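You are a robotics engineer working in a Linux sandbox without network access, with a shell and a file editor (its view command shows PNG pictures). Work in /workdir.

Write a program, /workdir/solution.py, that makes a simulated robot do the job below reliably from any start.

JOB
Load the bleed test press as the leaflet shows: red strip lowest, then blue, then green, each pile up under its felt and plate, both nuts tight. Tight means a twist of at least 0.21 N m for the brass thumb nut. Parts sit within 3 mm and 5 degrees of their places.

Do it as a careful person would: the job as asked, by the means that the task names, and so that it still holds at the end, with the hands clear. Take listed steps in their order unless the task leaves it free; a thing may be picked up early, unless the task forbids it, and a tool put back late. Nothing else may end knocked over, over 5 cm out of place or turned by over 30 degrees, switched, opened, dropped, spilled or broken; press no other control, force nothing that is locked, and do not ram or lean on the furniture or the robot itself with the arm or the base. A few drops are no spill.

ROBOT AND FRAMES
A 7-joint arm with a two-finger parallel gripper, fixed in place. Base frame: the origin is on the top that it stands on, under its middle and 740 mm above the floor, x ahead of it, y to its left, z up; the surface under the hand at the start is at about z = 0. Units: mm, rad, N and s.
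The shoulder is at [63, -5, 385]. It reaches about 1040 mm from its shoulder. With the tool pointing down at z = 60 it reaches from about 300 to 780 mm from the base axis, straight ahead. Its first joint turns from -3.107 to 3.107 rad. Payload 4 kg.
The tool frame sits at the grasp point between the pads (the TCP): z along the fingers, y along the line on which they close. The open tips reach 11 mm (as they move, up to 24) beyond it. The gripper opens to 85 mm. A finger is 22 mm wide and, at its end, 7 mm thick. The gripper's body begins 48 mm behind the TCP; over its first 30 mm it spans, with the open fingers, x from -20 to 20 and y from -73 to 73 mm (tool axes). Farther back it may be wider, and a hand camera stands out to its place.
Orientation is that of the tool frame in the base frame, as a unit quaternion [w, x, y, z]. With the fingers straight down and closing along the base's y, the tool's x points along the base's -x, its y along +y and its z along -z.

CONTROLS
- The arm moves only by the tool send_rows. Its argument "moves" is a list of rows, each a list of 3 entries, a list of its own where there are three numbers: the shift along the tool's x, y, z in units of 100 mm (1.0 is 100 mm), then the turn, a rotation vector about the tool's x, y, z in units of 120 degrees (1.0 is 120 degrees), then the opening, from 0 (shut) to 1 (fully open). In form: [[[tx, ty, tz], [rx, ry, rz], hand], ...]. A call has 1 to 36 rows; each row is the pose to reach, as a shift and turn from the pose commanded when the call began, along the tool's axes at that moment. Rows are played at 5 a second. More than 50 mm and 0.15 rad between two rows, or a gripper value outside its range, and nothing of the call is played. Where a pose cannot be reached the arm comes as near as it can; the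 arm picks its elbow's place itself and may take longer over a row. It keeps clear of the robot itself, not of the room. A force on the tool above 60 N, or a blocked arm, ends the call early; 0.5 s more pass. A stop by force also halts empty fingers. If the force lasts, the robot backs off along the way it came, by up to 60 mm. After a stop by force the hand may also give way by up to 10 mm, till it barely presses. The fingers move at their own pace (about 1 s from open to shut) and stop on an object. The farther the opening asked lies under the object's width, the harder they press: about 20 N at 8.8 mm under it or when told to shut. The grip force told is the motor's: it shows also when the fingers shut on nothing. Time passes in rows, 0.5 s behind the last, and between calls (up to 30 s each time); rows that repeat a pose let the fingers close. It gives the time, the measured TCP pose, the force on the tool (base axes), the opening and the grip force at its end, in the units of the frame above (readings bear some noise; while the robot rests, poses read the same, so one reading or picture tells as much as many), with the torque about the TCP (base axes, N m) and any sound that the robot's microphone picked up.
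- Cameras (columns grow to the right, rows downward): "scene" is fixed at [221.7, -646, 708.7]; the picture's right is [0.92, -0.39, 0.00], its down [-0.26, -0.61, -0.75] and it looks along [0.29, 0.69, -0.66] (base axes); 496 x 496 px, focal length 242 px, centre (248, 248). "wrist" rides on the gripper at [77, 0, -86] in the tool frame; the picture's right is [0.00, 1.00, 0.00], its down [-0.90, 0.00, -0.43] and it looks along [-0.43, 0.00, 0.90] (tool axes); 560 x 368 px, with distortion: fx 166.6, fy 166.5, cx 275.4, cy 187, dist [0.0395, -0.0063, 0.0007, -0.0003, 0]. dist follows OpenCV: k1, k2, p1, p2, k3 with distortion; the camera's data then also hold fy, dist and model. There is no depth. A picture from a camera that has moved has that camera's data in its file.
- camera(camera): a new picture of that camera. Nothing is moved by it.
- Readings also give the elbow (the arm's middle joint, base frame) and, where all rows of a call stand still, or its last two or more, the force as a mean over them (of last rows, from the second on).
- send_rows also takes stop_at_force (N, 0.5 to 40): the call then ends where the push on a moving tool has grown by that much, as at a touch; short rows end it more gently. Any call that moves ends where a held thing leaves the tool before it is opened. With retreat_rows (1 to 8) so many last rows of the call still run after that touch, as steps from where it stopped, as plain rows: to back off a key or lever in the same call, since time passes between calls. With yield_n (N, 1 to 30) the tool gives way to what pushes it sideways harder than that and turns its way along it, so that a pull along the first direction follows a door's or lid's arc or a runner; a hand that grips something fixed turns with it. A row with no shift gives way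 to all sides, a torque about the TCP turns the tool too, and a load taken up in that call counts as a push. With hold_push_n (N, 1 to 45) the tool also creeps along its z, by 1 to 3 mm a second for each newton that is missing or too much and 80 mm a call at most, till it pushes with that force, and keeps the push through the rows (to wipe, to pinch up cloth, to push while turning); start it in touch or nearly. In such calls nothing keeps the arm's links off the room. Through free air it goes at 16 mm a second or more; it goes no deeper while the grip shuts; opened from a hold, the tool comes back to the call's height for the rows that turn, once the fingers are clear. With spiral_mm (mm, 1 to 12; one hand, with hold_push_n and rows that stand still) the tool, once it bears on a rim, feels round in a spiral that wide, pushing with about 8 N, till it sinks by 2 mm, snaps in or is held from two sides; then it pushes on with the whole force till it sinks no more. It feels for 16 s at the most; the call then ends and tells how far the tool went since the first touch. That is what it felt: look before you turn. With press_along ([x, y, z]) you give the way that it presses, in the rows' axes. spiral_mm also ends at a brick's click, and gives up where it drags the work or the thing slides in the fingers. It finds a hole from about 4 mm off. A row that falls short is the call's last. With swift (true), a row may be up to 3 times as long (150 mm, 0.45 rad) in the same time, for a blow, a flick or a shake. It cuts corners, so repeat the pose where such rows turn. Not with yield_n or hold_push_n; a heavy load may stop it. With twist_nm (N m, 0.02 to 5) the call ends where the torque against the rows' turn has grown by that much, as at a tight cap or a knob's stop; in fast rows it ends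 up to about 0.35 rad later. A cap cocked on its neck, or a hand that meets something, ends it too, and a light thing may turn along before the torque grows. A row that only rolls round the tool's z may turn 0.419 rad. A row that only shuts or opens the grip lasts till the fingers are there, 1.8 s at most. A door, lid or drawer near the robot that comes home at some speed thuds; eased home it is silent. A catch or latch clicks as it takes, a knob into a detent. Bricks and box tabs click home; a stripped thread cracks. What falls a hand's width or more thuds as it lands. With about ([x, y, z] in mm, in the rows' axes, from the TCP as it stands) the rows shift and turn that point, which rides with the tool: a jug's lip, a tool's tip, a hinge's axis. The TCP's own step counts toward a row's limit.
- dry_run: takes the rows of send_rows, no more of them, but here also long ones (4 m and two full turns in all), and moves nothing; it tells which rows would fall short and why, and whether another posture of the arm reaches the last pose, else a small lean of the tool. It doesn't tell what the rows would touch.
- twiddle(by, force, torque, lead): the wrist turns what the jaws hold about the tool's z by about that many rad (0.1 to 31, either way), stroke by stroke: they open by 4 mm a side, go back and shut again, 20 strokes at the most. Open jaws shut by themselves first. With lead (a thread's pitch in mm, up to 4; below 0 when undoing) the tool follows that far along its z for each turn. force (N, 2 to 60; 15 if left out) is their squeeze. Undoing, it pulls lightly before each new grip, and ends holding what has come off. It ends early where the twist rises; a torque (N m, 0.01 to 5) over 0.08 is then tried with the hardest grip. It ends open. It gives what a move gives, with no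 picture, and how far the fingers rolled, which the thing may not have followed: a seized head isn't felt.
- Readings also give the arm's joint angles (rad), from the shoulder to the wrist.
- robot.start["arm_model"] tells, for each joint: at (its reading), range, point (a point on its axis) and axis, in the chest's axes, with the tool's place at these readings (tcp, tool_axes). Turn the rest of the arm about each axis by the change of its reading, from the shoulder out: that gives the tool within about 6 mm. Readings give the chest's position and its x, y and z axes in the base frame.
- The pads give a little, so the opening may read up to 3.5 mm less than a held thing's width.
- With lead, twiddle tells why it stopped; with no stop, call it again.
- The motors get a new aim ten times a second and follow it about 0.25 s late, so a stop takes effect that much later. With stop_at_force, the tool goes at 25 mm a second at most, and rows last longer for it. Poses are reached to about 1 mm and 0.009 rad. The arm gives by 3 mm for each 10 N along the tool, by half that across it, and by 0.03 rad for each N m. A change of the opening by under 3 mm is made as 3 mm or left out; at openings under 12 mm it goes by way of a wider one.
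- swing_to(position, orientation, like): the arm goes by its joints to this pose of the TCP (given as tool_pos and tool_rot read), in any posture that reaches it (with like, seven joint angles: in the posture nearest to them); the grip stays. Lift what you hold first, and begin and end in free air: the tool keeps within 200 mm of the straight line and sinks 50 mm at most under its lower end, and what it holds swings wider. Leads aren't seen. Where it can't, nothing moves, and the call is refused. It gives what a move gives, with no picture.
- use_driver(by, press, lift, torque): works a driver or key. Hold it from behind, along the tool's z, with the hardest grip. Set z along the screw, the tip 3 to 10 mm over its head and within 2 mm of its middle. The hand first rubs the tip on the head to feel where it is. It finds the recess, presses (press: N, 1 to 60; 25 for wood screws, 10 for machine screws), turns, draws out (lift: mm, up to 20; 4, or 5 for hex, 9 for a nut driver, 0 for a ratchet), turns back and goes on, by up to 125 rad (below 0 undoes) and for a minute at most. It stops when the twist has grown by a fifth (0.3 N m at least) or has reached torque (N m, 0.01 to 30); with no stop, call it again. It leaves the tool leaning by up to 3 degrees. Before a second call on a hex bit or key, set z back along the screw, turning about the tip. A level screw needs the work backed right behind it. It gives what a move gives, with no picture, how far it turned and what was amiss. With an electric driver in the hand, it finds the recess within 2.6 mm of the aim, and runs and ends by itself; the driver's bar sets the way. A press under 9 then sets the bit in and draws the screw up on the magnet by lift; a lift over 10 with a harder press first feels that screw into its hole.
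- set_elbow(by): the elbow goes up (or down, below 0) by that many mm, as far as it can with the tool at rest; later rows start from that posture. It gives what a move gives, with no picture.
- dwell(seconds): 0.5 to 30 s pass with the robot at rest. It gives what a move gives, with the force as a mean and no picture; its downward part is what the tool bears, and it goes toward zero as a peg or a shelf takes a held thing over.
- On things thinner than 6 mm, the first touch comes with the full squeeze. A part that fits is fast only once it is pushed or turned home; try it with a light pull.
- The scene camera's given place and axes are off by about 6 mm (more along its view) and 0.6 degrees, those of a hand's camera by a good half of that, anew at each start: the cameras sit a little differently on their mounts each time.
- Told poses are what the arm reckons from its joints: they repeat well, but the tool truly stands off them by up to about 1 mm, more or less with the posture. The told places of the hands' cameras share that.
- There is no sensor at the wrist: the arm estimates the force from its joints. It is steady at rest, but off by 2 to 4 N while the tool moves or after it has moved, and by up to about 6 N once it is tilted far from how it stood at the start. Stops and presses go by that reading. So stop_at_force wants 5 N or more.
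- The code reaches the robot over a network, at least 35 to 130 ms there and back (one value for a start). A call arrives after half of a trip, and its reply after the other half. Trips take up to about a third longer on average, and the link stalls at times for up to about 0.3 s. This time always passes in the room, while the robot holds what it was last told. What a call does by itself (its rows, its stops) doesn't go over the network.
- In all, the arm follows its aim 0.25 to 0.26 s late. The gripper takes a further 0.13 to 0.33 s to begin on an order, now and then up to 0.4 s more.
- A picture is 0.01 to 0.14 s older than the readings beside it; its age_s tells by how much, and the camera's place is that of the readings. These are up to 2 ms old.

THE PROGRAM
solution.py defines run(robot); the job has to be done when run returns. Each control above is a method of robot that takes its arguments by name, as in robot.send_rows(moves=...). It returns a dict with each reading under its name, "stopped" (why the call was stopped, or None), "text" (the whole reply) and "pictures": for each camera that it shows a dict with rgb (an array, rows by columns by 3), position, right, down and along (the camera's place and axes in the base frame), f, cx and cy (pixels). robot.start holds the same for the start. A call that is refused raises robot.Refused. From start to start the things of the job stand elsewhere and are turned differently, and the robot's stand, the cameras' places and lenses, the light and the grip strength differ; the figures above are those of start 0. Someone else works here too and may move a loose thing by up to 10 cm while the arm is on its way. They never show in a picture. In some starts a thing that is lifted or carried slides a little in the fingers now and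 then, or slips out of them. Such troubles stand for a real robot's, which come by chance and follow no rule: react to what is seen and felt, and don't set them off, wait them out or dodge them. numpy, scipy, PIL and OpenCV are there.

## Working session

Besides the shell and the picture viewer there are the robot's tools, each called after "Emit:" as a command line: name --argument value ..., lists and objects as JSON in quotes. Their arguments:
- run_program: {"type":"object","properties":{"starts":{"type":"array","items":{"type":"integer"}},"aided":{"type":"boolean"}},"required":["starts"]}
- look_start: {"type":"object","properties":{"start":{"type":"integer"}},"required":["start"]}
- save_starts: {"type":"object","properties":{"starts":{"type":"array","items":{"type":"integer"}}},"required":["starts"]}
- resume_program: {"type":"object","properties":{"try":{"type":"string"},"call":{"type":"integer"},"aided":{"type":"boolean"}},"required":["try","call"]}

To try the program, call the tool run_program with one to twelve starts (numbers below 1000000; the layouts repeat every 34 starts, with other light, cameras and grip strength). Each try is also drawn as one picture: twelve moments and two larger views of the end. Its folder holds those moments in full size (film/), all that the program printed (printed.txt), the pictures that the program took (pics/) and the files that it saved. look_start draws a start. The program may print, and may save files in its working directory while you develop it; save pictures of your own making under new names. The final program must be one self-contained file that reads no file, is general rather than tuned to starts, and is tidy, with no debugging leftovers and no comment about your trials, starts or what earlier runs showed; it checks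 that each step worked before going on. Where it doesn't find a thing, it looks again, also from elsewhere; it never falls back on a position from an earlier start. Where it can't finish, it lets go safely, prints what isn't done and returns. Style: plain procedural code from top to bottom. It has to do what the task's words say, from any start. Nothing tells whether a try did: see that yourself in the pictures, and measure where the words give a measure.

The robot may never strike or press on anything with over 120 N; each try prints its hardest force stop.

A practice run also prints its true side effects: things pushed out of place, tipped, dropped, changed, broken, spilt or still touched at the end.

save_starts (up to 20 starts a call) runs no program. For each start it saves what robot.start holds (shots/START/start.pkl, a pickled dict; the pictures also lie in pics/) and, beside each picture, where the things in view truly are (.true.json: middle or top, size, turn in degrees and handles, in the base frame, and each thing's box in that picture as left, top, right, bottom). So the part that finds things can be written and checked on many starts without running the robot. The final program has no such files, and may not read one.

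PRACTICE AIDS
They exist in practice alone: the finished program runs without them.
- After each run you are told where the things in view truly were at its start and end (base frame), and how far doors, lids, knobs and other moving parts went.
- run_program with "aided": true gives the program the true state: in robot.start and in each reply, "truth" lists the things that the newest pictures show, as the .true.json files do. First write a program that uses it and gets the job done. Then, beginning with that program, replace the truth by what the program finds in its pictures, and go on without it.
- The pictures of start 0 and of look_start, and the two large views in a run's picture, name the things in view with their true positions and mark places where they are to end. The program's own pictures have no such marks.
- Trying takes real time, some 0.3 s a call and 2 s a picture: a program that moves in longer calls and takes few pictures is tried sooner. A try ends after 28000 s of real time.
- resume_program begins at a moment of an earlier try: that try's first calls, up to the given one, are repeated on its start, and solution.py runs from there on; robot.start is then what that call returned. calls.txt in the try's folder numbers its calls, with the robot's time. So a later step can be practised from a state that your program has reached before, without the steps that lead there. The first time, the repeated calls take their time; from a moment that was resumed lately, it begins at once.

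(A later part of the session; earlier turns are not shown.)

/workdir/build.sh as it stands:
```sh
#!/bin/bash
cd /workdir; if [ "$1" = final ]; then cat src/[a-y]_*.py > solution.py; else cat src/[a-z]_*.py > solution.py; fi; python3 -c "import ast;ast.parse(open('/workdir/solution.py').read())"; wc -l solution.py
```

```bash
cd /workdir && cat src/e_plan.py; sed -n 1,250p src/f_steps.py
```

```text
# ---------------------------------------------------------------- planning a part's way
# A grasp is the tool's pose in the frame of the part that it holds.

def as_taken(part):
    """A part's pose for the jaws. One that slopes so far that a finger would strand beside it is taken level, at its lower edge."""
    spec, slope = KINDS[part.kind], part.pose[2, 1]
    if 15 * abs(slope) < spec.size[2] - 0.8:
        return part.pose
    return shift(z=-abs(slope) * spec.width / 2) @ part.pose @ turn(x=-np.arcsin(slope))


def grasp_on(part, lean, along):
    """A grasp as deep as the part's bed allows: one that lies on another part is taken by its own sides, deeper after a miss."""
    spec, underside = KINDS[part.kind], as_taken(part)[2, 3]
    tip = max(spec.tip, -1 - underside if underside < 19.5 else 0.8 - part.misses) + 10 * abs(np.sin(lean))
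    return shift(along, 0, tip) @ turn(y=lean) @ DOWN @ shift(z=-tip_reach(spec.width))


def centred(grasp):
    """A grasp without the shift and the turns that the jaws take out."""
    lean = np.arctan2(-grasp[0, 2], -grasp[2, 2])
    return shift(grasp[0, 3], 0, grasp[2, 3]) @ turn(y=lean) @ turn(z=np.pi * (grasp[0, 0] < 0)) @ DOWN


def tip_height(kind, grasp):
    """How high the lowest corner of the finger tips is over the held part's underside."""
    reach = tip_reach(KINDS[kind].width)
    return carry(grasp, np.array([(-10, 0, reach), (10, 0, reach)]))[:, 2].min()


def facings(kind):
    """The turns that leave a part the same."""
    count = 12 if kind == "nut" else 2
    return [turn(z=2 * np.pi * k / count) for k in range(count)]


def facing_like(kind, pose, other):
    return min((pose @ facing for facing in facings(kind)), key=lambda pose: abs(yaw_of(inv(other) @ pose)))


def pick_path(pose, grasp, sidestep):
    """From the height of travel down to a part, with a step along it where something overhangs."""
    aside = pose @ shift(sidestep, 0, 22)
    return [shift(z=max(TRAVEL_Z - aside[2, 3], 25)) @ aside @ grasp, shift(z=14) @ aside @ grasp,
            pose @ shift(z=22) @ grasp, pose @ grasp]


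def away_from_leaflet():
    """The side of the press, as a sign along its y, that is free."""
    return -np.sign((inv(job.press) @ job.leaflet)[1, 3])


def place_path(pose, grasp):
    """From beside the press, where the camera sees both it and the held part, to the part's place."""
    above = shift(z=TRAVEL_Z - pose[2, 3]) @ pose @ grasp
    return [shift(*BESIDE * away_from_leaflet() * job.press[:3, 1]) @ above, above, pose @ grasp]


def plan_place(kind, seat, grasp):
    seats = [seat, seat @ HALF_TURN]
    paths = [place_path(job.press @ seat, grasp) for seat in seats]
    costs, joints = rate_paths(paths, (hand_balls(KINDS[kind].width + 10), fixed_blocks() + press_blocks()))
    best = np.argmin(costs)
    return Record(cost=costs[best], path=paths[best], joints=joints[best], seat=seats[best])


def plan_pick(part, grasp, as_it_faces=False):
    pose, at_press = as_taken(part), apart(part.pose, job.press) < 135
    options = [(facing, sidestep) for facing in facings(part.kind)[:1 if as_it_faces else None]
               for sidestep in (0, 20, -20, 40, -40, 70, -70)
               if not (at_press and sidestep)]
    paths = [pick_path(pose @ facing, grasp, sidestep) for facing, sidestep in options]
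    hand = hand_balls(KINDS[part.kind].width + 16)
    costs, joints = rate_paths(paths, (hand, fixed_blocks() + press_blocks() + loose_blocks(pose[2, 3], part)),
                               (hand[hand[:, 3] > 10], [block(shift(), 4000, 4000, -100, 0)]),
                               (load_balls(part.kind, grasp), fixed_blocks() + post_blocks() * (not at_press)))
    costs += [abs(sidestep) / 20 for _, sidestep in options]
    best = np.argmin(costs)
    facing, sidestep = options[best]
    return Record(cost=costs[best], path=paths[best], joints=joints[best], facing=facing, sidestep=sidestep, grasp=grasp)


def plan_tip(pose, tilt, by, as_it_faces=True):
    """The way to take a nut that lies with a tilt, its axis along the pose's x, so that it can be tipped up by so many degrees.

    The hand leans by half of that, and holds the head where the finger tips clear the table before and after.
    """
    off_middle = 0.7 * (NUT_RESTS[tilt] - NUT_RESTS[tilt - by])
    hold = shift(z=NUT_RESTS[tilt]) @ turn(y=np.radians(by / 2)) @ shift(off_middle, 0, tip_reach(28) - 3)
    plans = [plan_pick(Record(kind="nut", pose=pose), hold @ facing @ DOWN, as_it_faces) for facing in (np.eye(4), HALF_TURN)]
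    return min(plans, key=lambda plan: plan.cost)


def plan_free_spot(part, tilt=0):
    """The way to set a held part down on the free side of the press; a nut with a tilt has to be tipped again from there."""
    spots = [job.press @ shift(x, y * away_from_leaflet()) @ turn(z=yaw)
             for x in (-70, 0, 70) for y in (140, 195, 250) for yaw in np.radians(range(0, 360, 30))]
    plans = [plan_pick(Record(kind=part.kind, pose=spot), part.grasp, True) for spot in spots]
    costs = [plan.cost + (plan.cost < np.inf and plan_tip(spot, tilt, min(tilt, 90)).cost) for plan, spot in zip(plans, spots)]
    room = gaps(carry(np.array(spots), load_balls(part.kind, np.eye(4))[:, :3]), 0, loose_blocks(0))
    return plans[np.argmin(costs + 25 * (room < 8))]


def plan_drag(part):
    """The way onto a part's top, and the shift that gives the fingers room beside the part without running it into anything.

    A shift that was tried from this place before is shunned.
    """
    lowest = load_balls(part.kind, inv(part.pose))[:, 2].min() - 3
    flat = shift(*part.pose[:2, 3], max(lowest, 0)) @ turn(z=yaw_of(part.pose))
    blocks = fixed_blocks() + press_blocks() + loose_blocks(flat[2, 3])
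    rim = load_balls(part.kind, inv(flat))[:, :3]
    fingers = carry(flat, np.array([(x, y * (KINDS[part.kind].width / 2 + 10), 3) for x in (-8, 8) for y in (-1, 1)]))
    ways = np.array([length * turn(z=angle)[:3, 0] for length in (45, 75) for angle in np.radians(range(0, 360, 15))])
    free = np.mean([np.minimum(gaps(rim + share * ways[:, None], 0, blocks), 6) for share in np.linspace(0.2, 1, 5)], 0)
    room = np.minimum(gaps(fingers + ways[:, None], 0, blocks), 35)
    faults = 0.02 * np.linalg.norm(flat[:3, 3] + ways - job.centre, axis=1) - 4 * free - room
    faults += sum(np.maximum(ways @ way / np.linalg.norm(way), 0) / 2 for start, way in job.drags if apart(start, part.pose) < 8)
    # Finger tips slide down a slope, so a part that leans is pressed as near to its highest edge as the hand gets.
    middle, half = part_block(part.kind, part.pose)
    for share in (1, 0.5, 0):
        top = shift(*(middle @ shift(*share * (half[:2] - 2) * np.clip(part.pose[2, :2] / 0.2, -1, 1), half[2]))[:3, 3])
        overs = [top @ turn(z=angle) @ shift(z=11 + tip_reach(0)) @ DOWN for angle in np.radians(range(0, 360, 30))]
        options = list(product(np.argsort(faults)[:10], overs))
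        paths = [[shift(z=TRAVEL_Z + 25 - over[2, 3]) @ over, over, shift(z=-8) @ over, shift(*ways[k]) @ shift(z=-8) @ over]
                 for k, over in options]
        stack = [block(job.press, 142, 56, 0, job.level)] * (job.stacked > 2 and bool(top[2, 3] < job.level))
        costs, joints = rate_paths(paths, (hand_balls(0), fixed_blocks() + press_blocks() + stack))
        best = np.argmin(costs + [2 * faults[k] for k, _ in options])
        if costs[best] < np.inf:
            break
    return Record(cost=costs[best], path=paths[best], joints=joints[best], way=shift(*ways[options[best][0]]))


def plan_move(part, seat):
    """The way to take a part so that it can go to its seat, leaning the hand no more than the arm needs."""
    alongs = {"plate": (0, 15, -15, 30, -30), "bar": (0, 12, -12), "nut": (0,)}.get(part.kind, (0, 12, -12, 24, -24))
    holds = sorted((0.6 * abs(lean) + 0.4 * abs(along), lean, along) for lean in range(-44, 45, 4) for along in alongs)
    best = Record(cost=np.inf)
    for effort, lean, along in holds:
        if effort > best.cost - 3:
            break
        plan = plan_pick(part, grasp_on(part, np.radians(lean), along))
        plan.cost += effort
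        if plan.cost < best.cost:
            plan.cost += plan_place(part.kind, seat, plan.grasp).cost
            best = min(best, plan, key=lambda plan: plan.cost)
    return best


# ---------------------------------------------------------------- taking stock

def upright(point, height, swivel=0.0):
    """The tool pointing down over a point, its camera turned by swivel from straight away from the arm."""
    away = point[:2] - job.arm.points[0][:2]
    return shift(*point[:2], height) @ turn(z=np.arctan2(away[1], away[0]) + swivel) @ DOWN


def look_round(point, height):
    """Views with the camera on four sides of a point, from as near to it as the hand gets."""
    views = []
    for swivel in np.array([2.2, 0.75, -0.75, -2.2]) * (1 if job.joints[6] > 0 else -1):
        if any(travel(upright(point + part * (job.centre - point), height, swivel)) for part in (0, 0.2, 0.4, 0.6)):
            views.append(look())
    return views


def look_about():
    """Views from high over the table, beyond both ends of the press and on its free side."""
    points = [(job.press @ shift(x, y * away_from_leaflet()))[:3, 3] for x, y in ((-220, 30), (0, 180), (220, 30))]
    points.sort(key=lambda point: np.linalg.norm(point - job.tool[:3, 3]))
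    rise(220)
    return [look() for point in points if any(travel(upright(point + part * (job.centre - point), 300)) for part in (0, 0.25, 0.5))]


def find_work_area(views):
    """The point between the specimens and the plates; where they don't show, one near the hand."""
    spots = [spot(views, kind, job.tool[:3, 3], 600, KINDS[kind].rest, fixed_blocks())[0] for kind in ("green strip", "plate")]
    if min(score for score, _ in spots) < 0.25 or apart(spots[0][1], spots[1][1]) > 750:
        return job.tool[:3, 3] * 0.9
    return (spots[0][1][:3, 3] + spots[1][1][:3, 3]) / 2


def seat_camera(views):
    """Fit the hand camera's seat on the open fingers. Give a view, in the tool frame, in which only they are dark."""
    bright = np.sort([view.rgb for view in views], 0)[-2]
    fingers = Record(**{**vars(views[0]), "rgb": bright, "pose": np.eye(4), "opening": None})
    pose = best_outline([fingers], "fingers", np.eye(4), (4, 4, 7, 0, 0, 0))
    seen = fit([fingers], "fingers", pose, (3, 3, 3, 0, 0, 0.3))
    if seen.share > 0.7:
        job.eye = inv(seen.pose) @ job.eye
    return fingers


def find_press():
    """Find the press and the leaflet, and fit the hand camera's seat on the press. Give the views taken."""
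    start = job.robot.start["pictures"]
    views = [as_view(start["scene"], False), as_view(start["wrist"], True)]
    set_jaws(85)
    for _ in range(4):
        rise(320)
        job.centre = find_work_area(views)
        high = look_round(job.centre, 320)
        fingers = seat_camera(high) if len(high) > 1 else None
        for score, pose in spot(high, "press", job.centre, 260, 0, fixed_blocks(), 2) if fingers else ():
            rough = fit(high, "press", pose, (5, 5, 0, 0, 0, 3))
            if score > 0.35 and rough.share > 0.3:
                job.press, job.centre, eye = rough.pose, rough.pose[:3, 3], job.eye
                low = look_round(job.centre, 150)
                exact = fit(high + low, "press", job.press, (5, 5, 0, 0, 0, 3), (), (4, 3, 2, 1.5), fingers)
                if exact.share > 0.7:
                    job.press = exact.pose
                    job.leaflet = find_leaflet(high + low)
                    return high + low
                job.press, job.eye = None, eye
                break
        views = high + [look("scene")]
    raise RuntimeError("the press was not found")


def overlaps(pose, other, kind):
    length, width, _ = KINDS[kind].size
    x, y, _ = np.abs((inv(other) @ pose)[:3, 3])
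    return x < length / 2 + 4 and y < width / 2 + 4


def take_stock(views):
    """Note where the parts are laid out, and the boards under them."""
    wanted = STACK + ["nut", "nut"]
    for kind in sorted(set(wanted)):
        count = wanted.count(kind)
        for score, pose in spot(views, kind, job.centre, 470, KINDS[kind].rest, fixed_blocks(), count + 3):
            taken = overlaps(pose, job.press, "press") or any(overlaps(pose, part.pose, part.kind) for part in job.parts)
            if score > 0.42 and not taken and count:
                job.parts.append(Record(kind=kind, pose=pose, misses=0))
                count -= 1
    job.beds = [bed for part in job.parts if KINDS[part.kind].rest for bed in bed_blocks(part)]


# ---------------------------------------------------------------- looking again

def see_press(views, pose, hidden=()):
    stack = [block(pose, 142, 56, 19, job.level)] * (job.stacked > 2) + [block(pose, 92, 42, 19, job.level)] * (job.stacked > 0)
    return fit(views, "press", pose, (3, 3, 0, 0, 0, 2), stack + list(hidden))


def follow_press(view, hidden=()):
    """Follow the press, should it have shifted a little; tell whether the view shows it."""
    seen = see_press([view], job.press, hidden)
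    if seen.share > 0.5 and apart(seen.pose, job.press) + 60 * abs(yaw_of(inv(job.press) @ seen.pose)) > 1.8:
        job.press = seen.pose
    return seen.share > 0.4


def survey_press():
    """Measure the press anew from all sides, wherever it has been moved to. Give the views taken."""
    rise(175)
    set_jaws(85)
    for _ in range(3):
        views = look_round(job.centre, 175)
        seen = see_press(views, job.press)
        if seen.share > 0.6:
            job.press, job.centre = seen.pose, seen.pose[:3, 3]
            return views
        views += look_round(job.centre, 300)
        fits = [see_press(views, facing_like("press", pose, job.press)) for _, pose in spot(views, "press", job.centre, 160, 0, (), 3)]
        job.press = max(fits + [seen], key=lambda seen: seen.share).pose
        job.centre = job.press[:3, 3]
    raise RuntimeError("the press was lost from sight")


def see_part(views, kind, pose, spread):
    """Fit a part that lies within a spread of a pose."""
    spread, blocks = np.multiply(spread, [1, 1, 1, 1, 1, kind != "nut"]), post_blocks() * (kind != "nut")
    return fit(views, kind, best_outline(views, kind, pose, spread, blocks), np.minimum(spread, 3), blocks)


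def is_known(kind, pose):
    """Whether what looks like a part at this pose is another one, loose or put in before, or an end of the press or the bar."""
    others = [part.pose for part in job.parts if part.kind == kind]
    if kind == "nut":
        return any(apart(pose, other) < 16 for other in others + [job.press @ shift(x) for x in job.nutted])
    solid = post_blocks() + [part_block("bar", part.pose) for part in job.parts if part.kind == "bar" and kind == "blue strip"]
    if apart(pose, job.press) < 12 and pose[2, 3] < job.level - 4 or gaps(pose[None, None, :3, 3], 0, solid) < 8:
        return True
    return any(apart(pose, other) < 12 and abs(pose[2, 3] - other[2, 3]) < 3.5 for other in others)


def search_nut(views, point):
    """The pose of a stray nut near a point, or None. A look from close by helps to tell which way up it lies."""
    spots = [found for z in range(-12, 96, 3) for found in spot(views, "nut", point, 130, z, fixed_blocks(), 3)]
    spots = [(score, pose) for score, pose in spots if pose[2, 3] < 25 or overlaps(pose, job.press, "press")]
    score, pose = max(spots, key=lambda found: found[0] * (not is_known("nut", found[1])))
    if score < 0.35 or is_known("nut", pose):
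        return None
    head = pose[:3, 3] + [0, 0, KINDS["nut"].size[2]]
    views = [view for view in views if in_sight(view, head[None], fixed_blocks())[0]]
    plan = plan_tip(shift(*head) @ shift(z=-NUT_RESTS[0]), 0, 0, False)
    set_jaws(KINDS["nut"].width + 16)
    if plan.cost < np.inf and travel(plan.path[0], plan.joints):
        views += [look()] * 2 if move(*plan.path[1:3]) else []
        move(*plan.path[1::-1])
    pose = fit_nut(views, head) if views else pose
    return None if is_known("nut", pose) else pose


def search_near(views, kind, point):
    """The pose of a stray part that lies near a point, flat or leaning, or None."""
    if kind == "nut":
        return search_nut(views, point)
    undersides = {0, 9, 18, 27} | ({job.level, job.level + 8} if np.linalg.norm(point[:2] - job.centre[:2]) < 200 else set())
    spots = [found for z in undersides for found in spot(views, kind, point, 130, z, fixed_blocks(), 3)]
    spots = sorted((found for found in spots if found[0] > 0.15), key=lambda found: -found[0])
    fits = [see_part(views, kind, pose, (3, 3, 4, 8, 6, 3)) for _, pose in spots[:12]]
    least = 0.72 if kind == "felt" else 0.52
    fits = [seen for seen in fits if seen.merit > least and seen.pose[2, 3] > -3 and not is_known(kind, seen.pose)]
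    if not fits:
        backing = search_near(views, "backing", point) if kind.endswith("strip") else None
        return None if backing is None else backing @ PILE_DOWN
    leaning = max(fits, key=lambda seen: seen.merit)
    bed = min((0, BOARD, RAILS, job.level), key=lambda z: abs(z - leaning.pose[2, 3]))
    flat = see_part(views, kind, shift(*leaning.pose[:2, 3], bed) @ turn(z=yaw_of(leaning.pose)), (2, 2, 0, 0, 0, 2))
    return flat.pose if flat.merit > max(leaning.merit - 0.15, 0.35) else leaning.pose


def search_widely(kind):
    """Look over the whole table for a stray part, and closely at the likeliest places."""
    views = look_round(job.centre, 320) + look_about() + [look("scene")]
    spots = [found for z in (0, 17) for found in spot(views, kind, job.centre, 470, z, fixed_blocks(), 6)]
    tried = [part.pose for part in job.parts]
    for score, pose in sorted(spots, key=lambda found: -found[0]):
        if score > 0.15 and all(apart(pose, other) > 20 for other in tried) and len(tried) < len(job.parts) + 4:
            tried.append(pose)
            found = search_near(look_round(pose[:3, 3], 175), kind, pose[:3, 3])
            if found is not None:
                return found
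    raise RuntimeError(f"a {kind} was not found")


def find_again(part, views):
    """Find a part that isn't where it was meant to be, beginning where it was last known and with views of the press."""
    point = part.pose[:3, 3]
    found = search_near(views if apart(part.pose, job.press) < 40 else look_round(point, 175), part.kind, point)
    part.pose, part.sought = found if found is not None else search_widely(part.kind), True


def at_seat(kind, pose, seat, within=2.1):
    off = six_of(inv(job.press @ seat) @ facing_like(kind, pose, job.press)) / DEGREES
    if KINDS[kind].holes:
        return np.hypot(*off[:2]) < 2.5 and abs(off[2]) < 4 and np.hypot(*off[3:5]) < 6
    return np.hypot(*off[:2]) < within and abs(off[2]) < 3 and np.linalg.norm(off[3:]) < within + 1.5


def see_top(views, within):
    """The part that was put in last, with whether it is seen to lie straight or to have strayed; the posts hold a plate."""
    kind = STACK[job.stacked - 1]
    if KINDS[kind].holes:
        return Record(straight=False, strayed=False)
    seat = shift(z=job.level - KINDS[kind].size[2])
    seen = see_part(views, kind, job.press @ seat, (4, 4, 0, 0, 0, 4))
    straight = seen.merit > 0.5 and at_seat(kind, seen.pose, seat, within)
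    return Record(kind=kind, pose=seen.pose, straight=straight, strayed=not straight and not 0.2 < seen.merit <= 0.5)


# ---------------------------------------------------------------- picking up

def locate(part, spread, least=0.3):
    """Measure where a part lies under the hand; tell whether it is there."""
    seen = see_part([look()], part.kind, part.pose, (spread, spread, 0, 0, 0, 3))
    if seen.merit > least:
        part.pose = seen.pose
    return seen.merit > least


def holding(part):
    """Whether the fingers still hold the part, whose pose is noted as long as they do and where they lose it."""
    part.pose = job.tool @ inv(part.grasp)
    return abs(job.opening - KINDS[part.kind].width) < 4


def pick_up(part, seat):
    """Take up a part so that it can go to its seat in the press; tell whether that worked."""
    set_jaws(KINDS[part.kind].width + 16)
    plan = plan_move(part, seat)
    if plan.cost == np.inf or part.misses > 2 * (part.pose[2, 3] > 15):
        drag_free(part)
        return False
    if not travel(plan.path[0], plan.joints) or not locate(part, 5):
        return False
    plan = plan_move(part, seat)
    if plan.cost == np.inf or not travel(plan.path[0], plan.joints):
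        part.misses += 1
        return False
    # A nut that has toppled where it stood still looks much the same from above.
    least = {"nut": (0.62, 0.3)}.get(part.kind, (0.3, 0.1))[part.sought]
    if not (move(*plan.path[1:3]) and locate(part, 2, least)):
        move(*plan.path[1::-1])
        return False
    return take(part, as_taken(part) @ plan.facing, plan)
```

```bash
cd /workdir && sed -n 250,600p src/f_steps.py; cat src/z_debug.py
```

```text
def take(part, pose, plan):
    """From just over a part at a pose, shut the fingers on it and lift it; tell whether that worked."""
    spec, path = KINDS[part.kind], pick_path(pose, plan.grasp, plan.sidestep)
    settle(path[2], 0.6)
    # The tips move forward as the jaws shut, so the open ones first feel whether there is room for that.
    growth = shift(z=tip_reach(spec.width) - tip_reach(job.opening) + 0.8)
    if not feel_to(path[3] @ growth, 2, 7):
        path[3] = path[3] @ shift(z=min((inv(path[3] @ growth) @ job.tool)[2, 3], 0))
    settle(path[3], 0.8)
    part.grasp = centred(inv(pose) @ job.tool)
    if tip_height(part.kind, part.grasp) < spec.size[2] + 16 * (part.kind == "bar") - 1.8:
        set_jaws(spec.width - 10 if spec.width > 20 else 0)
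        if holding(part):
            job.homes.setdefault(job.stacked, part.pose)
            job.held = part
            return (move(*path[2::-1], step=20) or move(path[0])) and holding(part)
        set_jaws(spec.width + 16)
    part.misses += 1
    move(*path[2::-1])
    return False


def measure_hold(view, part):
    """Note the grasp that the picture shows: a part may have stayed, sunk or tipped in the fingers, but not risen."""
    kind, pose, firm = part.kind, job.tool @ inv(part.grasp), (0.6, 0.4, 2, 1, 1.5, 0.4)
    stayed = fit([view], kind, pose, firm)
    sunk = fit([view], kind, best_outline([view], kind, shift(z=-2) @ pose, (0, 0, 3, 1, 1.5, 0)), firm)
    tipped = fit([view], kind, best_outline([view], kind, shift(z=-2) @ pose, (5, 0, 4, 3, 6, 0)), (3, 0.4, 3, 3, 4, 0.4))
    best = 0.35
    for seen, doubt in ((stayed, 0), (sunk, 0), (tipped, 0.18)):
        if seen.share - doubt > best and seen.pose[2, 3] < pose[2, 3] + 2.5:
            best, part.grasp = seen.share - doubt, centred(inv(seen.pose) @ job.tool)


def set_down(part, plan):
    """Lay the held part down as planned, or else on the table under the hand."""
    path, job.held = plan.path, None
    if plan.cost == np.inf or not travel(path[0], plan.joints, load_balls(part.kind, part.grasp)):
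        path = pick_path(shift(*part.pose[:2, 3]) @ turn(z=yaw_of(part.pose)), part.grasp, 0)
    if holding(part) and feel_to(path[1], 5, 8) and move(path[2]):
        feel_to(shift(z=0.5) @ path[3], 2, 6)
    holding(part)
    set_jaws(KINDS[part.kind].width + 12)
    move(*[pose for pose in path[2::-1] if pose[2, 3] > job.tool[2, 3] - 1] or [job.tool])


def let_go():
    """Lay a part that is still held back where it came from, or else on a free spot, and lift the hand."""
    part, job.held = job.held, None
    if part is not None and holding(part):
        rise(TRAVEL_Z + 10)
        plan = plan_pick(Record(kind=part.kind, pose=job.homes[job.stacked]), part.grasp)
        set_down(part, plan if plan.cost < np.inf else plan_free_spot(part))
    rise()


def drag_free(part):
    """Press the shut fingers on a part that they can't get round, and draw it out into the open."""
    plan, part.misses = plan_drag(part), 0
    set_jaws(0)
    if plan.cost < np.inf and travel(plan.path[0], plan.joints) and feel_to(plan.path[1], 5, 8):
        move(shift(z=-14) @ plan.path[1], step=1.5, stop_at_force=5)
        move(plan.way @ job.tool, step=2.5, hold_push_n=8)
        job.drags.append((part.pose, plan.way[:3, 3]))
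        part.pose = plan.way @ part.pose


def tip_up(nut):
    """Carry a fallen nut to a free spot, and tip it towards upright by up to a quarter turn where the hand has room to lean."""
    axis = nut.pose[:3, 2]
    tilt = min(NUT_RESTS, key=lambda tilt: abs(np.radians(tilt) - np.arccos(axis[2])))
    lying = shift(*nut.pose[:3, 3] + NUT_RESTS[0] * axis) @ shift(z=-NUT_RESTS[tilt]) @ turn(z=np.arctan2(axis[1], axis[0]))
    set_jaws(KINDS["nut"].width + 16)
    for by, aslant in product((min(tilt, 90), 0), (0, 0.45, -0.45)):
        plan = plan_tip(lying @ turn(z=aslant), tilt, by, tilt < 180)
        if plan.cost < np.inf:
            if travel(plan.path[0], plan.joints) and move(*plan.path[1:3]) and take(nut, lying @ turn(z=aslant) @ plan.facing, plan):
                nut.grasp = shift(z=NUT_RESTS[tilt - by]) @ turn(y=np.radians(-by)) @ shift(z=-NUT_RESTS[tilt]) @ nut.grasp
                set_down(nut, plan_free_spot(nut, tilt - by))
            return


def turn_over(part):
    """Take an overturned strip by one end, or the bar by its raised edge, and stand it so far over that it falls the right way up."""
    if part.kind == "bar":
        held = Record(kind="flange", pose=part.pose @ turn(z=np.pi * (part.pose[2, 1] < 0)) @ FLANGE, misses=0)
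        grasps = [grasp_on(held, np.radians(lean), 0) @ facing for lean in (0, 20, -20) for facing in facings("bar")]
    else:
        part.pose = part.pose @ PILE_DOWN
        held = Record(kind="backing", pose=part.pose, misses=0)
        grasps = [grasp_on(held, np.radians(lean), 28) for lean in (38, 30, 22)]
    set_jaws(KINDS[held.kind].width + 16)
    plan = min((plan_pick(held, grasp, part.kind == "bar") for grasp in grasps), key=lambda plan: plan.cost)
    near = plan.cost < np.inf and travel(plan.path[0], plan.joints) and move(*plan.path[1:3])
    if near and take(held, as_taken(held) @ plan.facing, plan):
        held.grasp = TOPPLING[held.kind] @ held.grasp
        set_down(held, plan_free_spot(held))
        part.pose = held.pose
    elif held.misses or not near:
        rise()
        drag_free(part)


# ---------------------------------------------------------------- putting in

def work_down(part, place, height, step, aside):
    """Lower a held part over its place to a height, trying a little to each side where it catches on the posts.

    Give the place over which it got there, or None.
    """
    for x, y in ((0, 0), (1, 0), (-1, 0), (0, 1), (0, -1)):
        tried = place @ shift(x * aside, y * aside)
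        over = tried @ shift(z=height - place[2, 3]) @ part.grasp
        if x or y:
            move(shift(z=3) @ job.tool)
            settle(shift(z=job.tool[2, 3] - over[2, 3]) @ over, 0.2)
        if feel_to(over, step, 6):
            return tried
        if not holding(part):
            break
    return None


def lower_onto_posts(part, place):
    """Thread a held part's holes over the posts and lower it to its place; tell whether it got there."""
    place = work_down(part, place, POST_TOP - 7, 1, 1.6)
    if place is not None and part.kind != "nut":
        place = work_down(part, place, SHANK_TOP - 2 if 0 < SHANK_TOP - place[2, 3] < 9 else place[2, 3] + 7, 3, 1.0)
    if place is None:
        return False
    move(shift(z=-2 if part.kind == "nut" else 0.5) @ place @ part.grasp, step=1.1, stop_at_force=6.5)
    return (job.tool @ inv(part.grasp))[2, 3] < place[2, 3] + (5.5 if part.kind == "nut" else 8)


def lower_between_posts(part, place):
    """Lower a held strip or felt till it, or the finger tips, are just over its bed; tell whether it got there."""
    lowest = shift(z=0.8 - min(tip_height(part.kind, part.grasp), 0)) @ place @ part.grasp
    if not feel_to(shift(z=7) @ lowest, 5, 8):
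        return False
    settle(shift(z=7) @ lowest)
    move(lowest, step=1, stop_at_force=7)
    return True


def put_in(part, seat):
    """Bring the held part to its seat in the press and let go; tell whether that worked."""
    kind = part.kind
    for _ in range(5):
        plan, planned = plan_place(kind, seat, part.grasp), part.grasp
        if plan.cost == np.inf or not travel(plan.path[0], plan.joints, load_balls(kind, planned)) or not holding(part):
            return False
        view = look()
        measure_hold(view, part)
        shown = follow_press(view, [part_block(kind, job.tool @ inv(part.grasp), 3)])
        top = see_top([view], 4.5 if shown else 3)
        if not (part.checked or top.straight or shown and not top.strayed):
            part.checked = True
            return False
        if abs(six_of(inv(planned) @ part.grasp)[4]) > np.radians(4):
            continue
        place = job.press @ plan.seat
        above, over = (shift(z=z - place[2, 3]) @ place @ part.grasp for z in (TRAVEL_Z, POST_TOP + 8))
        if not (move(above) and move(over, step=10)):
            return False
        settle(over, 0.2)
        there = holding(part) and (lower_onto_posts(part, place) if KINDS[kind].holes else lower_between_posts(part, place))
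        if not holding(part):
            return False
        if there:
            job.held = None
            set_jaws(KINDS[kind].width + 12)
        move(shift(z=above[2, 3] - job.tool[2, 3]) @ job.tool, step=30 if there else 8)
        if there:
            return True
    return False


def lies_right(part, seat):
    """Look whether a strip or felt has come to lie on its seat; the posts see to that for the other parts."""
    if KINDS[part.kind].holes:
        return True
    seen = see_part([look()], part.kind, job.press @ seat, (3, 3, 0, 0, 0, 3))
    return seen.merit > 0.35 and at_seat(part.kind, seen.pose, seat)


def choose(kind, seat):
    """Of the parts of a kind, the one that is easiest to take."""
    parts = [part for part in job.parts if part.kind == kind]
    if not parts:
        return Record(kind=kind, pose=search_widely(kind))
    part = min(parts, key=lambda part: plan_move(part, seat).cost) if parts[1:] else parts[0]
    job.parts = [other for other in job.parts if other is not part]
    return part


def hides_top(part):
    """Whether a stray part lies on a strip or felt in the press; it has to be laid aside before that can be checked."""
    return apart(part.pose, job.press) < 90 and part.pose[2, 3] > 15 and not KINDS[STACK[job.stacked - 1]].holes


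def bring(part, seat):
    """Get a part to its seat in the press, finding it again whenever it has been moved or has slipped away."""
    part.checked, part.sought, part.misses = False, False, 0
    for _ in range(15):
        if part.kind == "nut" and part.pose[2, 2] < 0.9:
            tip_up(part)
        elif part.pose[2, 2] < 0 or part.kind == "bar" and abs(part.pose[2, 1]) > 0.6:
            turn_over(part)
        elif hides_top(part):
            pick_up(part, seat)
        elif pick_up(part, seat) and put_in(part, seat) and lies_right(part, seat):
            return
        let_go()
        views = survey_press()
        find_again(part, views)
        if at_seat(part.kind, part.pose, seat):
            return
        top = see_top(views, 2.1)
        if top.strayed and not hides_top(part):
            job.stacked, job.level = job.stacked - 1, job.level - KINDS[top.kind].size[2]
            job.parts.append(part)
            stack(top)
            job.parts.pop()
    raise RuntimeError(f"a {part.kind} could not be put in")


def stack(part):
    bring(part, shift(z=job.level))
    job.stacked, job.level = job.stacked + 1, job.level + KINDS[part.kind].size[2]


# ---------------------------------------------------------------- the nuts

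def nut_hold(x):
    """The tool's pose around the nut on a post, in the press's frame. A stroke from there keeps the fingers clear of the bar's rib."""
    side = facing_like("press", job.press, upright((job.press @ shift(x))[:3, 3], 0))
    return shift(x, 0, job.level + 6.5 + tip_reach(28)) @ inv(job.press) @ side @ turn(z=STROKE / 2) @ DOWN


def roll(angle, lead=0.0, wait=0):
    """Roll the tool about its own axis, following a thread's lead, after so many rows at rest."""
    angles = np.r_[np.zeros(wait), np.linspace(0, angle, int(abs(angle) / 0.3) + 2)[1:]]
    play([np.array([0, 0, lead * angle / (2 * np.pi), 0, 0, angle]) for angle in angles])


def grip_nut(x):
    """Shut the fingers on the nut on a post. Unless they are around it already, look first where the press stands."""
    hold = job.nutted[x]
    for attempt in range(4):
        if attempt:
            survey_press()
        if distance(job.tool, job.press @ hold) > 3:
            rise()
            set_jaws(38)
            seen = travel(job.press @ shift(z=40) @ hold) and (follow_press(look()) or attempt > 0)
            if not (seen and feel_to(job.press @ hold, 4, 8)):
                continue
        settle(job.press @ hold, 0.8)
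        set_jaws(0)
        if abs(job.opening - KINDS["nut"].width) < 4 and distance(job.tool, job.press @ hold) < 3:
            return
        set_jaws(38)
    raise RuntimeError("a nut could not be gripped on its post")


def run_down(x):
    """Turn a nut down its post, stroke by stroke, till it is close over the bar."""
    for _ in range(int(THREAD / PITCH * 2 * np.pi / STROKE)):
        grip_nut(x)
        roll(STROKE, PITCH)
        job.jaws = 38
        roll(-STROKE, wait=2)


def tighten(x, twist):
    """Give a nut a few strokes with a hard grip; tell whether it has come to stand a twist."""
    for _ in range(3):
        grip_nut(x)
        reply = job.robot.twiddle(by=1.0, force=20, torque=twist, lead=PITCH)
        note(reply)
        job.jaws = 38
        move(job.press @ job.nutted[x])
        if "torque asked" in (reply["stopped"] or ""):
            return True
    return False


def fasten_nuts():
    """Put both nuts on, run them down and tighten them by turns, so that the bar stays level."""
    posts = (POST_X, -POST_X)
    for x in posts:
        seat = shift(x, 0, job.level + THREAD)
        bring(choose("nut", seat), seat)
        job.nutted[x] = nut_hold(x)
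    for x in posts:
        run_down(x)
    for twist, rounds in TWISTS:
        tight = any(all([tighten(x, twist) for x in posts]) for _ in range(rounds))
    if not tight:
        raise RuntimeError("the nuts did not come tight")


# ---------------------------------------------------------------- the job

def run(robot):
    job.robot, job.arm = robot, read_arm_model(robot.start)
    note(robot.start)
    job.eye = inv(job.tool) @ seat_of(robot.start["pictures"]["wrist"])
    job.press = job.leaflet = job.held = None
    job.parts, job.beds, job.drags, job.homes, job.nutted, job.tints = [], [], [], {}, {}, ([], [])
    job.stacked, job.level = 0, KINDS["press"].size[2]
    try:
        take_stock(find_press() + look_about())
        for kind in STACK:
            stack(choose(kind, shift(z=job.level)))
        fasten_nuts()
        print("The press is loaded and both nuts are tight.")
    except (RuntimeError, robot.Refused) as trouble:
        let_go()
        print(f"Not done: {', '.join(STACK[job.stacked:] + ['tightening the nuts'])}. Reason: {trouble}.")
    rise(220)
# ======================= DEBUG (development builds only)
import pickle, time, inspect, traceback
np.set_printoptions(precision=1, suppress=True, linewidth=200)
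DBG = Record(views=[], t=0, truth=[], reply=None, events=[], log=open('log.txt', 'w'), rng=None)
NM = {'red carpet strip': 'red strip', 'blue carpet strip': 'blue strip', 'green carpet strip': 'green strip', 'white felt pad': 'felt', 'clear press plate': 'plate', 'blue pressure bar': 'bar', 'brass thumb nut': 'nut', 'bleed test press': 'press'}
def fp(p): return '(%.1f %.1f %.1f y%.1f t%.1f)' % (*p[:3, 3], np.degrees(yaw_of(p)), np.degrees(np.arccos(min(1, abs(p[2, 2])))) if p is job.tool else np.degrees(np.arccos(np.clip(p[2, 2], -1, 1))))
def near(kind, pose):
    if kind not in KINDS: return ''
    c = (pose @ shift(z=KINDS[kind].size[2] / 2))[:3, 3]
    T = [t for t in DBG.truth if NM.get(t['name']) == kind]
    if not T: return ''
    t = min(T, key=lambda t: np.linalg.norm(t['centre'] - c))
    d = pose[:3, :3].T @ (c - t['centre'])
    return 'err[%.1f %.1f z%.1f y%.1f] tilt %s' % (d[0], d[1], c[2] - t['centre'][2] + {'bar': 8, 'press': 46}.get(kind, 0), 0 if kind == 'nut' else np.degrees(wrap(yaw_of(pose) - np.radians(t['yaw']), np.pi)), t['tilt'])
def say(*a): print('%6.1f' % DBG.t, *a, flush=True, file=DBG.log)
def by(n=2): return inspect.stack()[n].function
_note = note
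def note(reply):
    DBG.t = reply['t']; DBG.reply = reply; r = _note(reply)
    if reply['stopped'] and 'torque asked' not in reply['stopped'] or 'out of reach' in reply['text']: say('  STOP', str(reply['stopped'])[:60], fp(job.tool), 'F', reply['ft_force'], 'T', reply['ft_torque'][2], 'op', reply['opening'], 'REACH' * ('out of reach' in reply['text']), [f.function for f in inspect.stack()[3:5]])
    if 'fingers rolled' in reply['text']: say('  TW', reply['text'].split('fingers rolled')[-1][:22].replace('\n', ' '), 'ASKED' * ('torque asked' in (reply['stopped'] or '')), 'th %.0f' % np.degrees(wrap(yaw_of(job.press) - yaw_of(job.tool), np.pi)))
    for k in reply:
        if 'sound' in k or 'heard' in k: say('  SOUND', reply[k])
    return r
def look(camera='wrist'):
    r = job.robot.camera(camera=camera); pic = r['pictures'][camera]; DBG.truth = r.get('truth', [])
    rec = dict(pic=pic, opening=job.opening if camera == 'wrist' else None, tool=job.tool, truth=DBG.truth, t=DBG.t, by=[f.function for f in inspect.stack()[1:7]], job={k: v for k, v in vars(job).items() if k != 'robot'})
    rec['pic'] = dict(pic, rgb=cv2.imencode('.png', pic['rgb'])[1])
    pickle.dump(rec, open('v%03d.pkl' % len(DBG.views), 'wb')); DBG.views.append(1)
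    v = as_view(pic, camera == 'wrist'); v.n = len(DBG.views) - 1
    return v
_fit = fit
def fit(views, kind, pose, *a, **k):
    r = _fit(views, kind, pose, *a, **k)
    who = [f.function for f in inspect.stack()[1:4] if f.function not in ('see_part', 'see_press', '<listcomp>')][0]
    if who not in ('search_near', 'see_stray', '<genexpr>') or r.merit > 0.5: say('  fit', who, kind, 'v', getattr(views[-1], 'n', '?'), fp(r.pose), 's%.2f m%.2f' % (r.share, r.merit), near(kind, r.pose))
    return r
def wrapf(name, report):
    f = globals()[name]
    def g(*a, **k):
        r = f(*a, **k); report(r, *a, **k); return r
    globals()[name] = g
wrapf('spot', lambda r, views, kind, centre, span, *a: span > 200 and say('  spot', kind, ' '.join('%.2f(%d,%d)' % (s, *p[:2, 3]) for s, p in r)))
wrapf('plan_move', lambda r, part, seat: say('PLAN', part.kind, 'NONE' if r.cost == np.inf else 'cost %.0f lean %.0f along %.0f side %d' % (r.cost, np.degrees(np.arcsin(-r.grasp[0, 2])), (r.grasp @ shift(z=22))[0, 3], r.sidestep), fp(part.pose)))
wrapf('travel', lambda r, pose, joints=None, *a: (not r or joints is not None and np.abs(joints - job.joints).max() > 0.15) and say('  TRAVEL', r, fp(pose), 'want', joints, 'got', job.joints))
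wrapf('measure_hold', lambda r, view, part: say('  hold', fp(job.tool @ inv(part.grasp)), near(part.kind, job.tool @ inv(part.grasp)), 'tip %.1f op %.1f' % (tip_height(part.kind, part.grasp), job.opening)))
wrapf('find_leaflet', lambda r, views: say('  leaflet', fp(r @ shift(y=96)), [(t['centre'], t['yaw']) for t in DBG.truth if t['name'] == 'leaflet'], 'eye', job.eye[:3, 3]))
wrapf('tighten', lambda r, x, tw: say('NUT', x, tw, r, 'q', job.joints, nut_truth(x) if DBG.truth else ''))
wrapf('work_down', lambda r, part, place, h, *a: (r is None or apart(r, place) > 0.1) and say('WORK', h, None if r is None else (inv(place) @ r)[:2, 3]))
wrapf('pick_up', lambda r, part, seat: say('PICK', part.kind, r, 'op', job.opening, 'grip', DBG.reply['grip_force'], 'tip %.1f' % tip_height(part.kind, part.grasp) if r else ''))
wrapf('lower_onto_posts', lambda r, part, place: say('LOWERED', part.kind, r, '%.1f' % ((job.tool @ inv(part.grasp))[2, 3] - place[2, 3])))
wrapf('put_in', lambda r, part, seat: say('PUT', part.kind, r))
wrapf('lies_right', lambda r, part, seat: r or say('ASKEW', part.kind))
wrapf('find_again', lambda r, part, views: (say('FOUND', part.kind, fp(part.pose), near(part.kind, part.pose)), DBG.events.append('%s@%d' % (part.kind, DBG.t))))
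wrapf('survey_press', lambda r: say('SURVEY', fp(job.press), near('press', job.press)))
wrapf('see_top', lambda r, views, w: r.strayed and say('TOP ASKEW', fp(r.pose)))
def nut_truth(x):
    look(); p = (job.press @ shift(x))[:2, 3]
    return [(t['centre'][2], t['yaw']) for t in DBG.truth if 'nut' in t['name'] and np.linalg.norm(t['centre'][:2] - p) < 9], [t['yaw'] for t in DBG.truth if t['name'] == 'bleed test press']
def nut_report(r, views, point):
    if r is None: return say('NUTSEARCH none')
    T = sorted([t for t in DBG.truth if 'nut' in t['name']], key=lambda t: np.linalg.norm(t['centre'] - r[:3, 3]))
    say('NUTSEARCH', (r @ shift(z=8))[:3, 3], 'tilt %.0f az %.0f' % (np.degrees(np.arccos(r[2, 2])), np.degrees(np.arctan2(r[1, 2], r[0, 2]))), 'TRUE', [(t['centre'], t['tilt']) for t in T[:1]], 'v', len(DBG.views) - 1)
wrapf('search_nut', nut_report)
wrapf('plan_drag', lambda r, part: say('DRAGPLAN', part.kind, 'cost %.0f' % r.cost, r.way[:2, 3], fp(r.path[1])))
wrapf('drag_free', lambda r, part: say('DRAGGED', fp(job.tool), DBG.reply['ft_force']))
wrapf('take', lambda r, part, pose, plan: by(3) in ('tip_up', 'turn_over') and say('TAKE', r, 'op', job.opening, 'lean %.0f' % np.degrees(np.arcsin(-plan.grasp[0, 2])), 'off', (inv(plan.grasp) @ part.grasp)[:3, 3]))
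wrapf('set_down', lambda r, part, plan: say('SETDOWN', part.kind, 'cost %.0f' % plan.cost, fp(part.pose), 'planned', fp(plan.path[3] @ inv(part.grasp))))
_run = run
def run(robot):
    DBG.rng = np.random.default_rng(int(abs(robot.start['tool_pos'][0] * 10 + robot.start['pictures']['wrist']['rgb'].sum())))
    try:
        _run(robot)
    except Exception: print(traceback.format_exc()[-700:])
    print('t=%d' % DBG.t, *DBG.events)
```

```bash
cd /workdir && ./build.sh final && cp solution.py final_v11.py && python3 -m pyflakes solution.py 2>/dev/null; grep -n "open(\|pickle\|truth\|DBG" solution.py; cat rel.py
```

```text
1425 solution.py
# rel.py RUN [starts]: in-press parts' true offsets from the press, at each change
from dev import *
run=int(sys.argv[1]); starts=list(map(int,sys.argv[2:])) or sorted(int(d.split('start')[1]) for d in glob.glob(f'runs/{run:03d}_*'))
for s in starts:
    P=None; last={}; out=[]; P0=None
    for n in range(len(glob.glob(rundir((run,s))+'/v*.pkl'))):
        r=pickle.load(open(rundir((run,s))+f'/v{n:03d}.pkl','rb')); T=r['truth']
        pr=[t for t in T if t['name']=='bleed test press']
        if not pr: continue
        P=shift(*pr[0]['centre'][:2])@turn(z=np.radians(pr[0]['yaw']))
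        if P0 is None: P0=P
        d=six_of(inv(P0)@P)/DEGREES
        if np.hypot(*d[:2])>2.1 or abs(d[5])>1.5: out.append('[v%d t%d PRESS %.0f %.0f y%.0f]'%(n,r['t'],d[0],d[1],d[5])); P0=P
        for t in T:
            k=NM.get(t['name'])
            if k and ('strip' in k or k=='felt'):
                o=(inv(P)@np.r_[t['centre'],1])[:3]
                if np.hypot(*o[:2])<40 and o[2]<90:
                    key=(k[:4],round((o[2]-20)/20)); y=wrap(t['yaw']-pr[0]['yaw'],180)
                    if key not in last or np.hypot(*(o[:2]-last[key][:2]))>1.5:
                        last[key]=o; out.append('%s%d v%d(%.0f %.0f y%.0f)%s'%(key[0],o[2],n,o[0],o[1],y,'!' if np.hypot(*o[:2])>2.4 else ''))
    print(s,' '.join(out))
```

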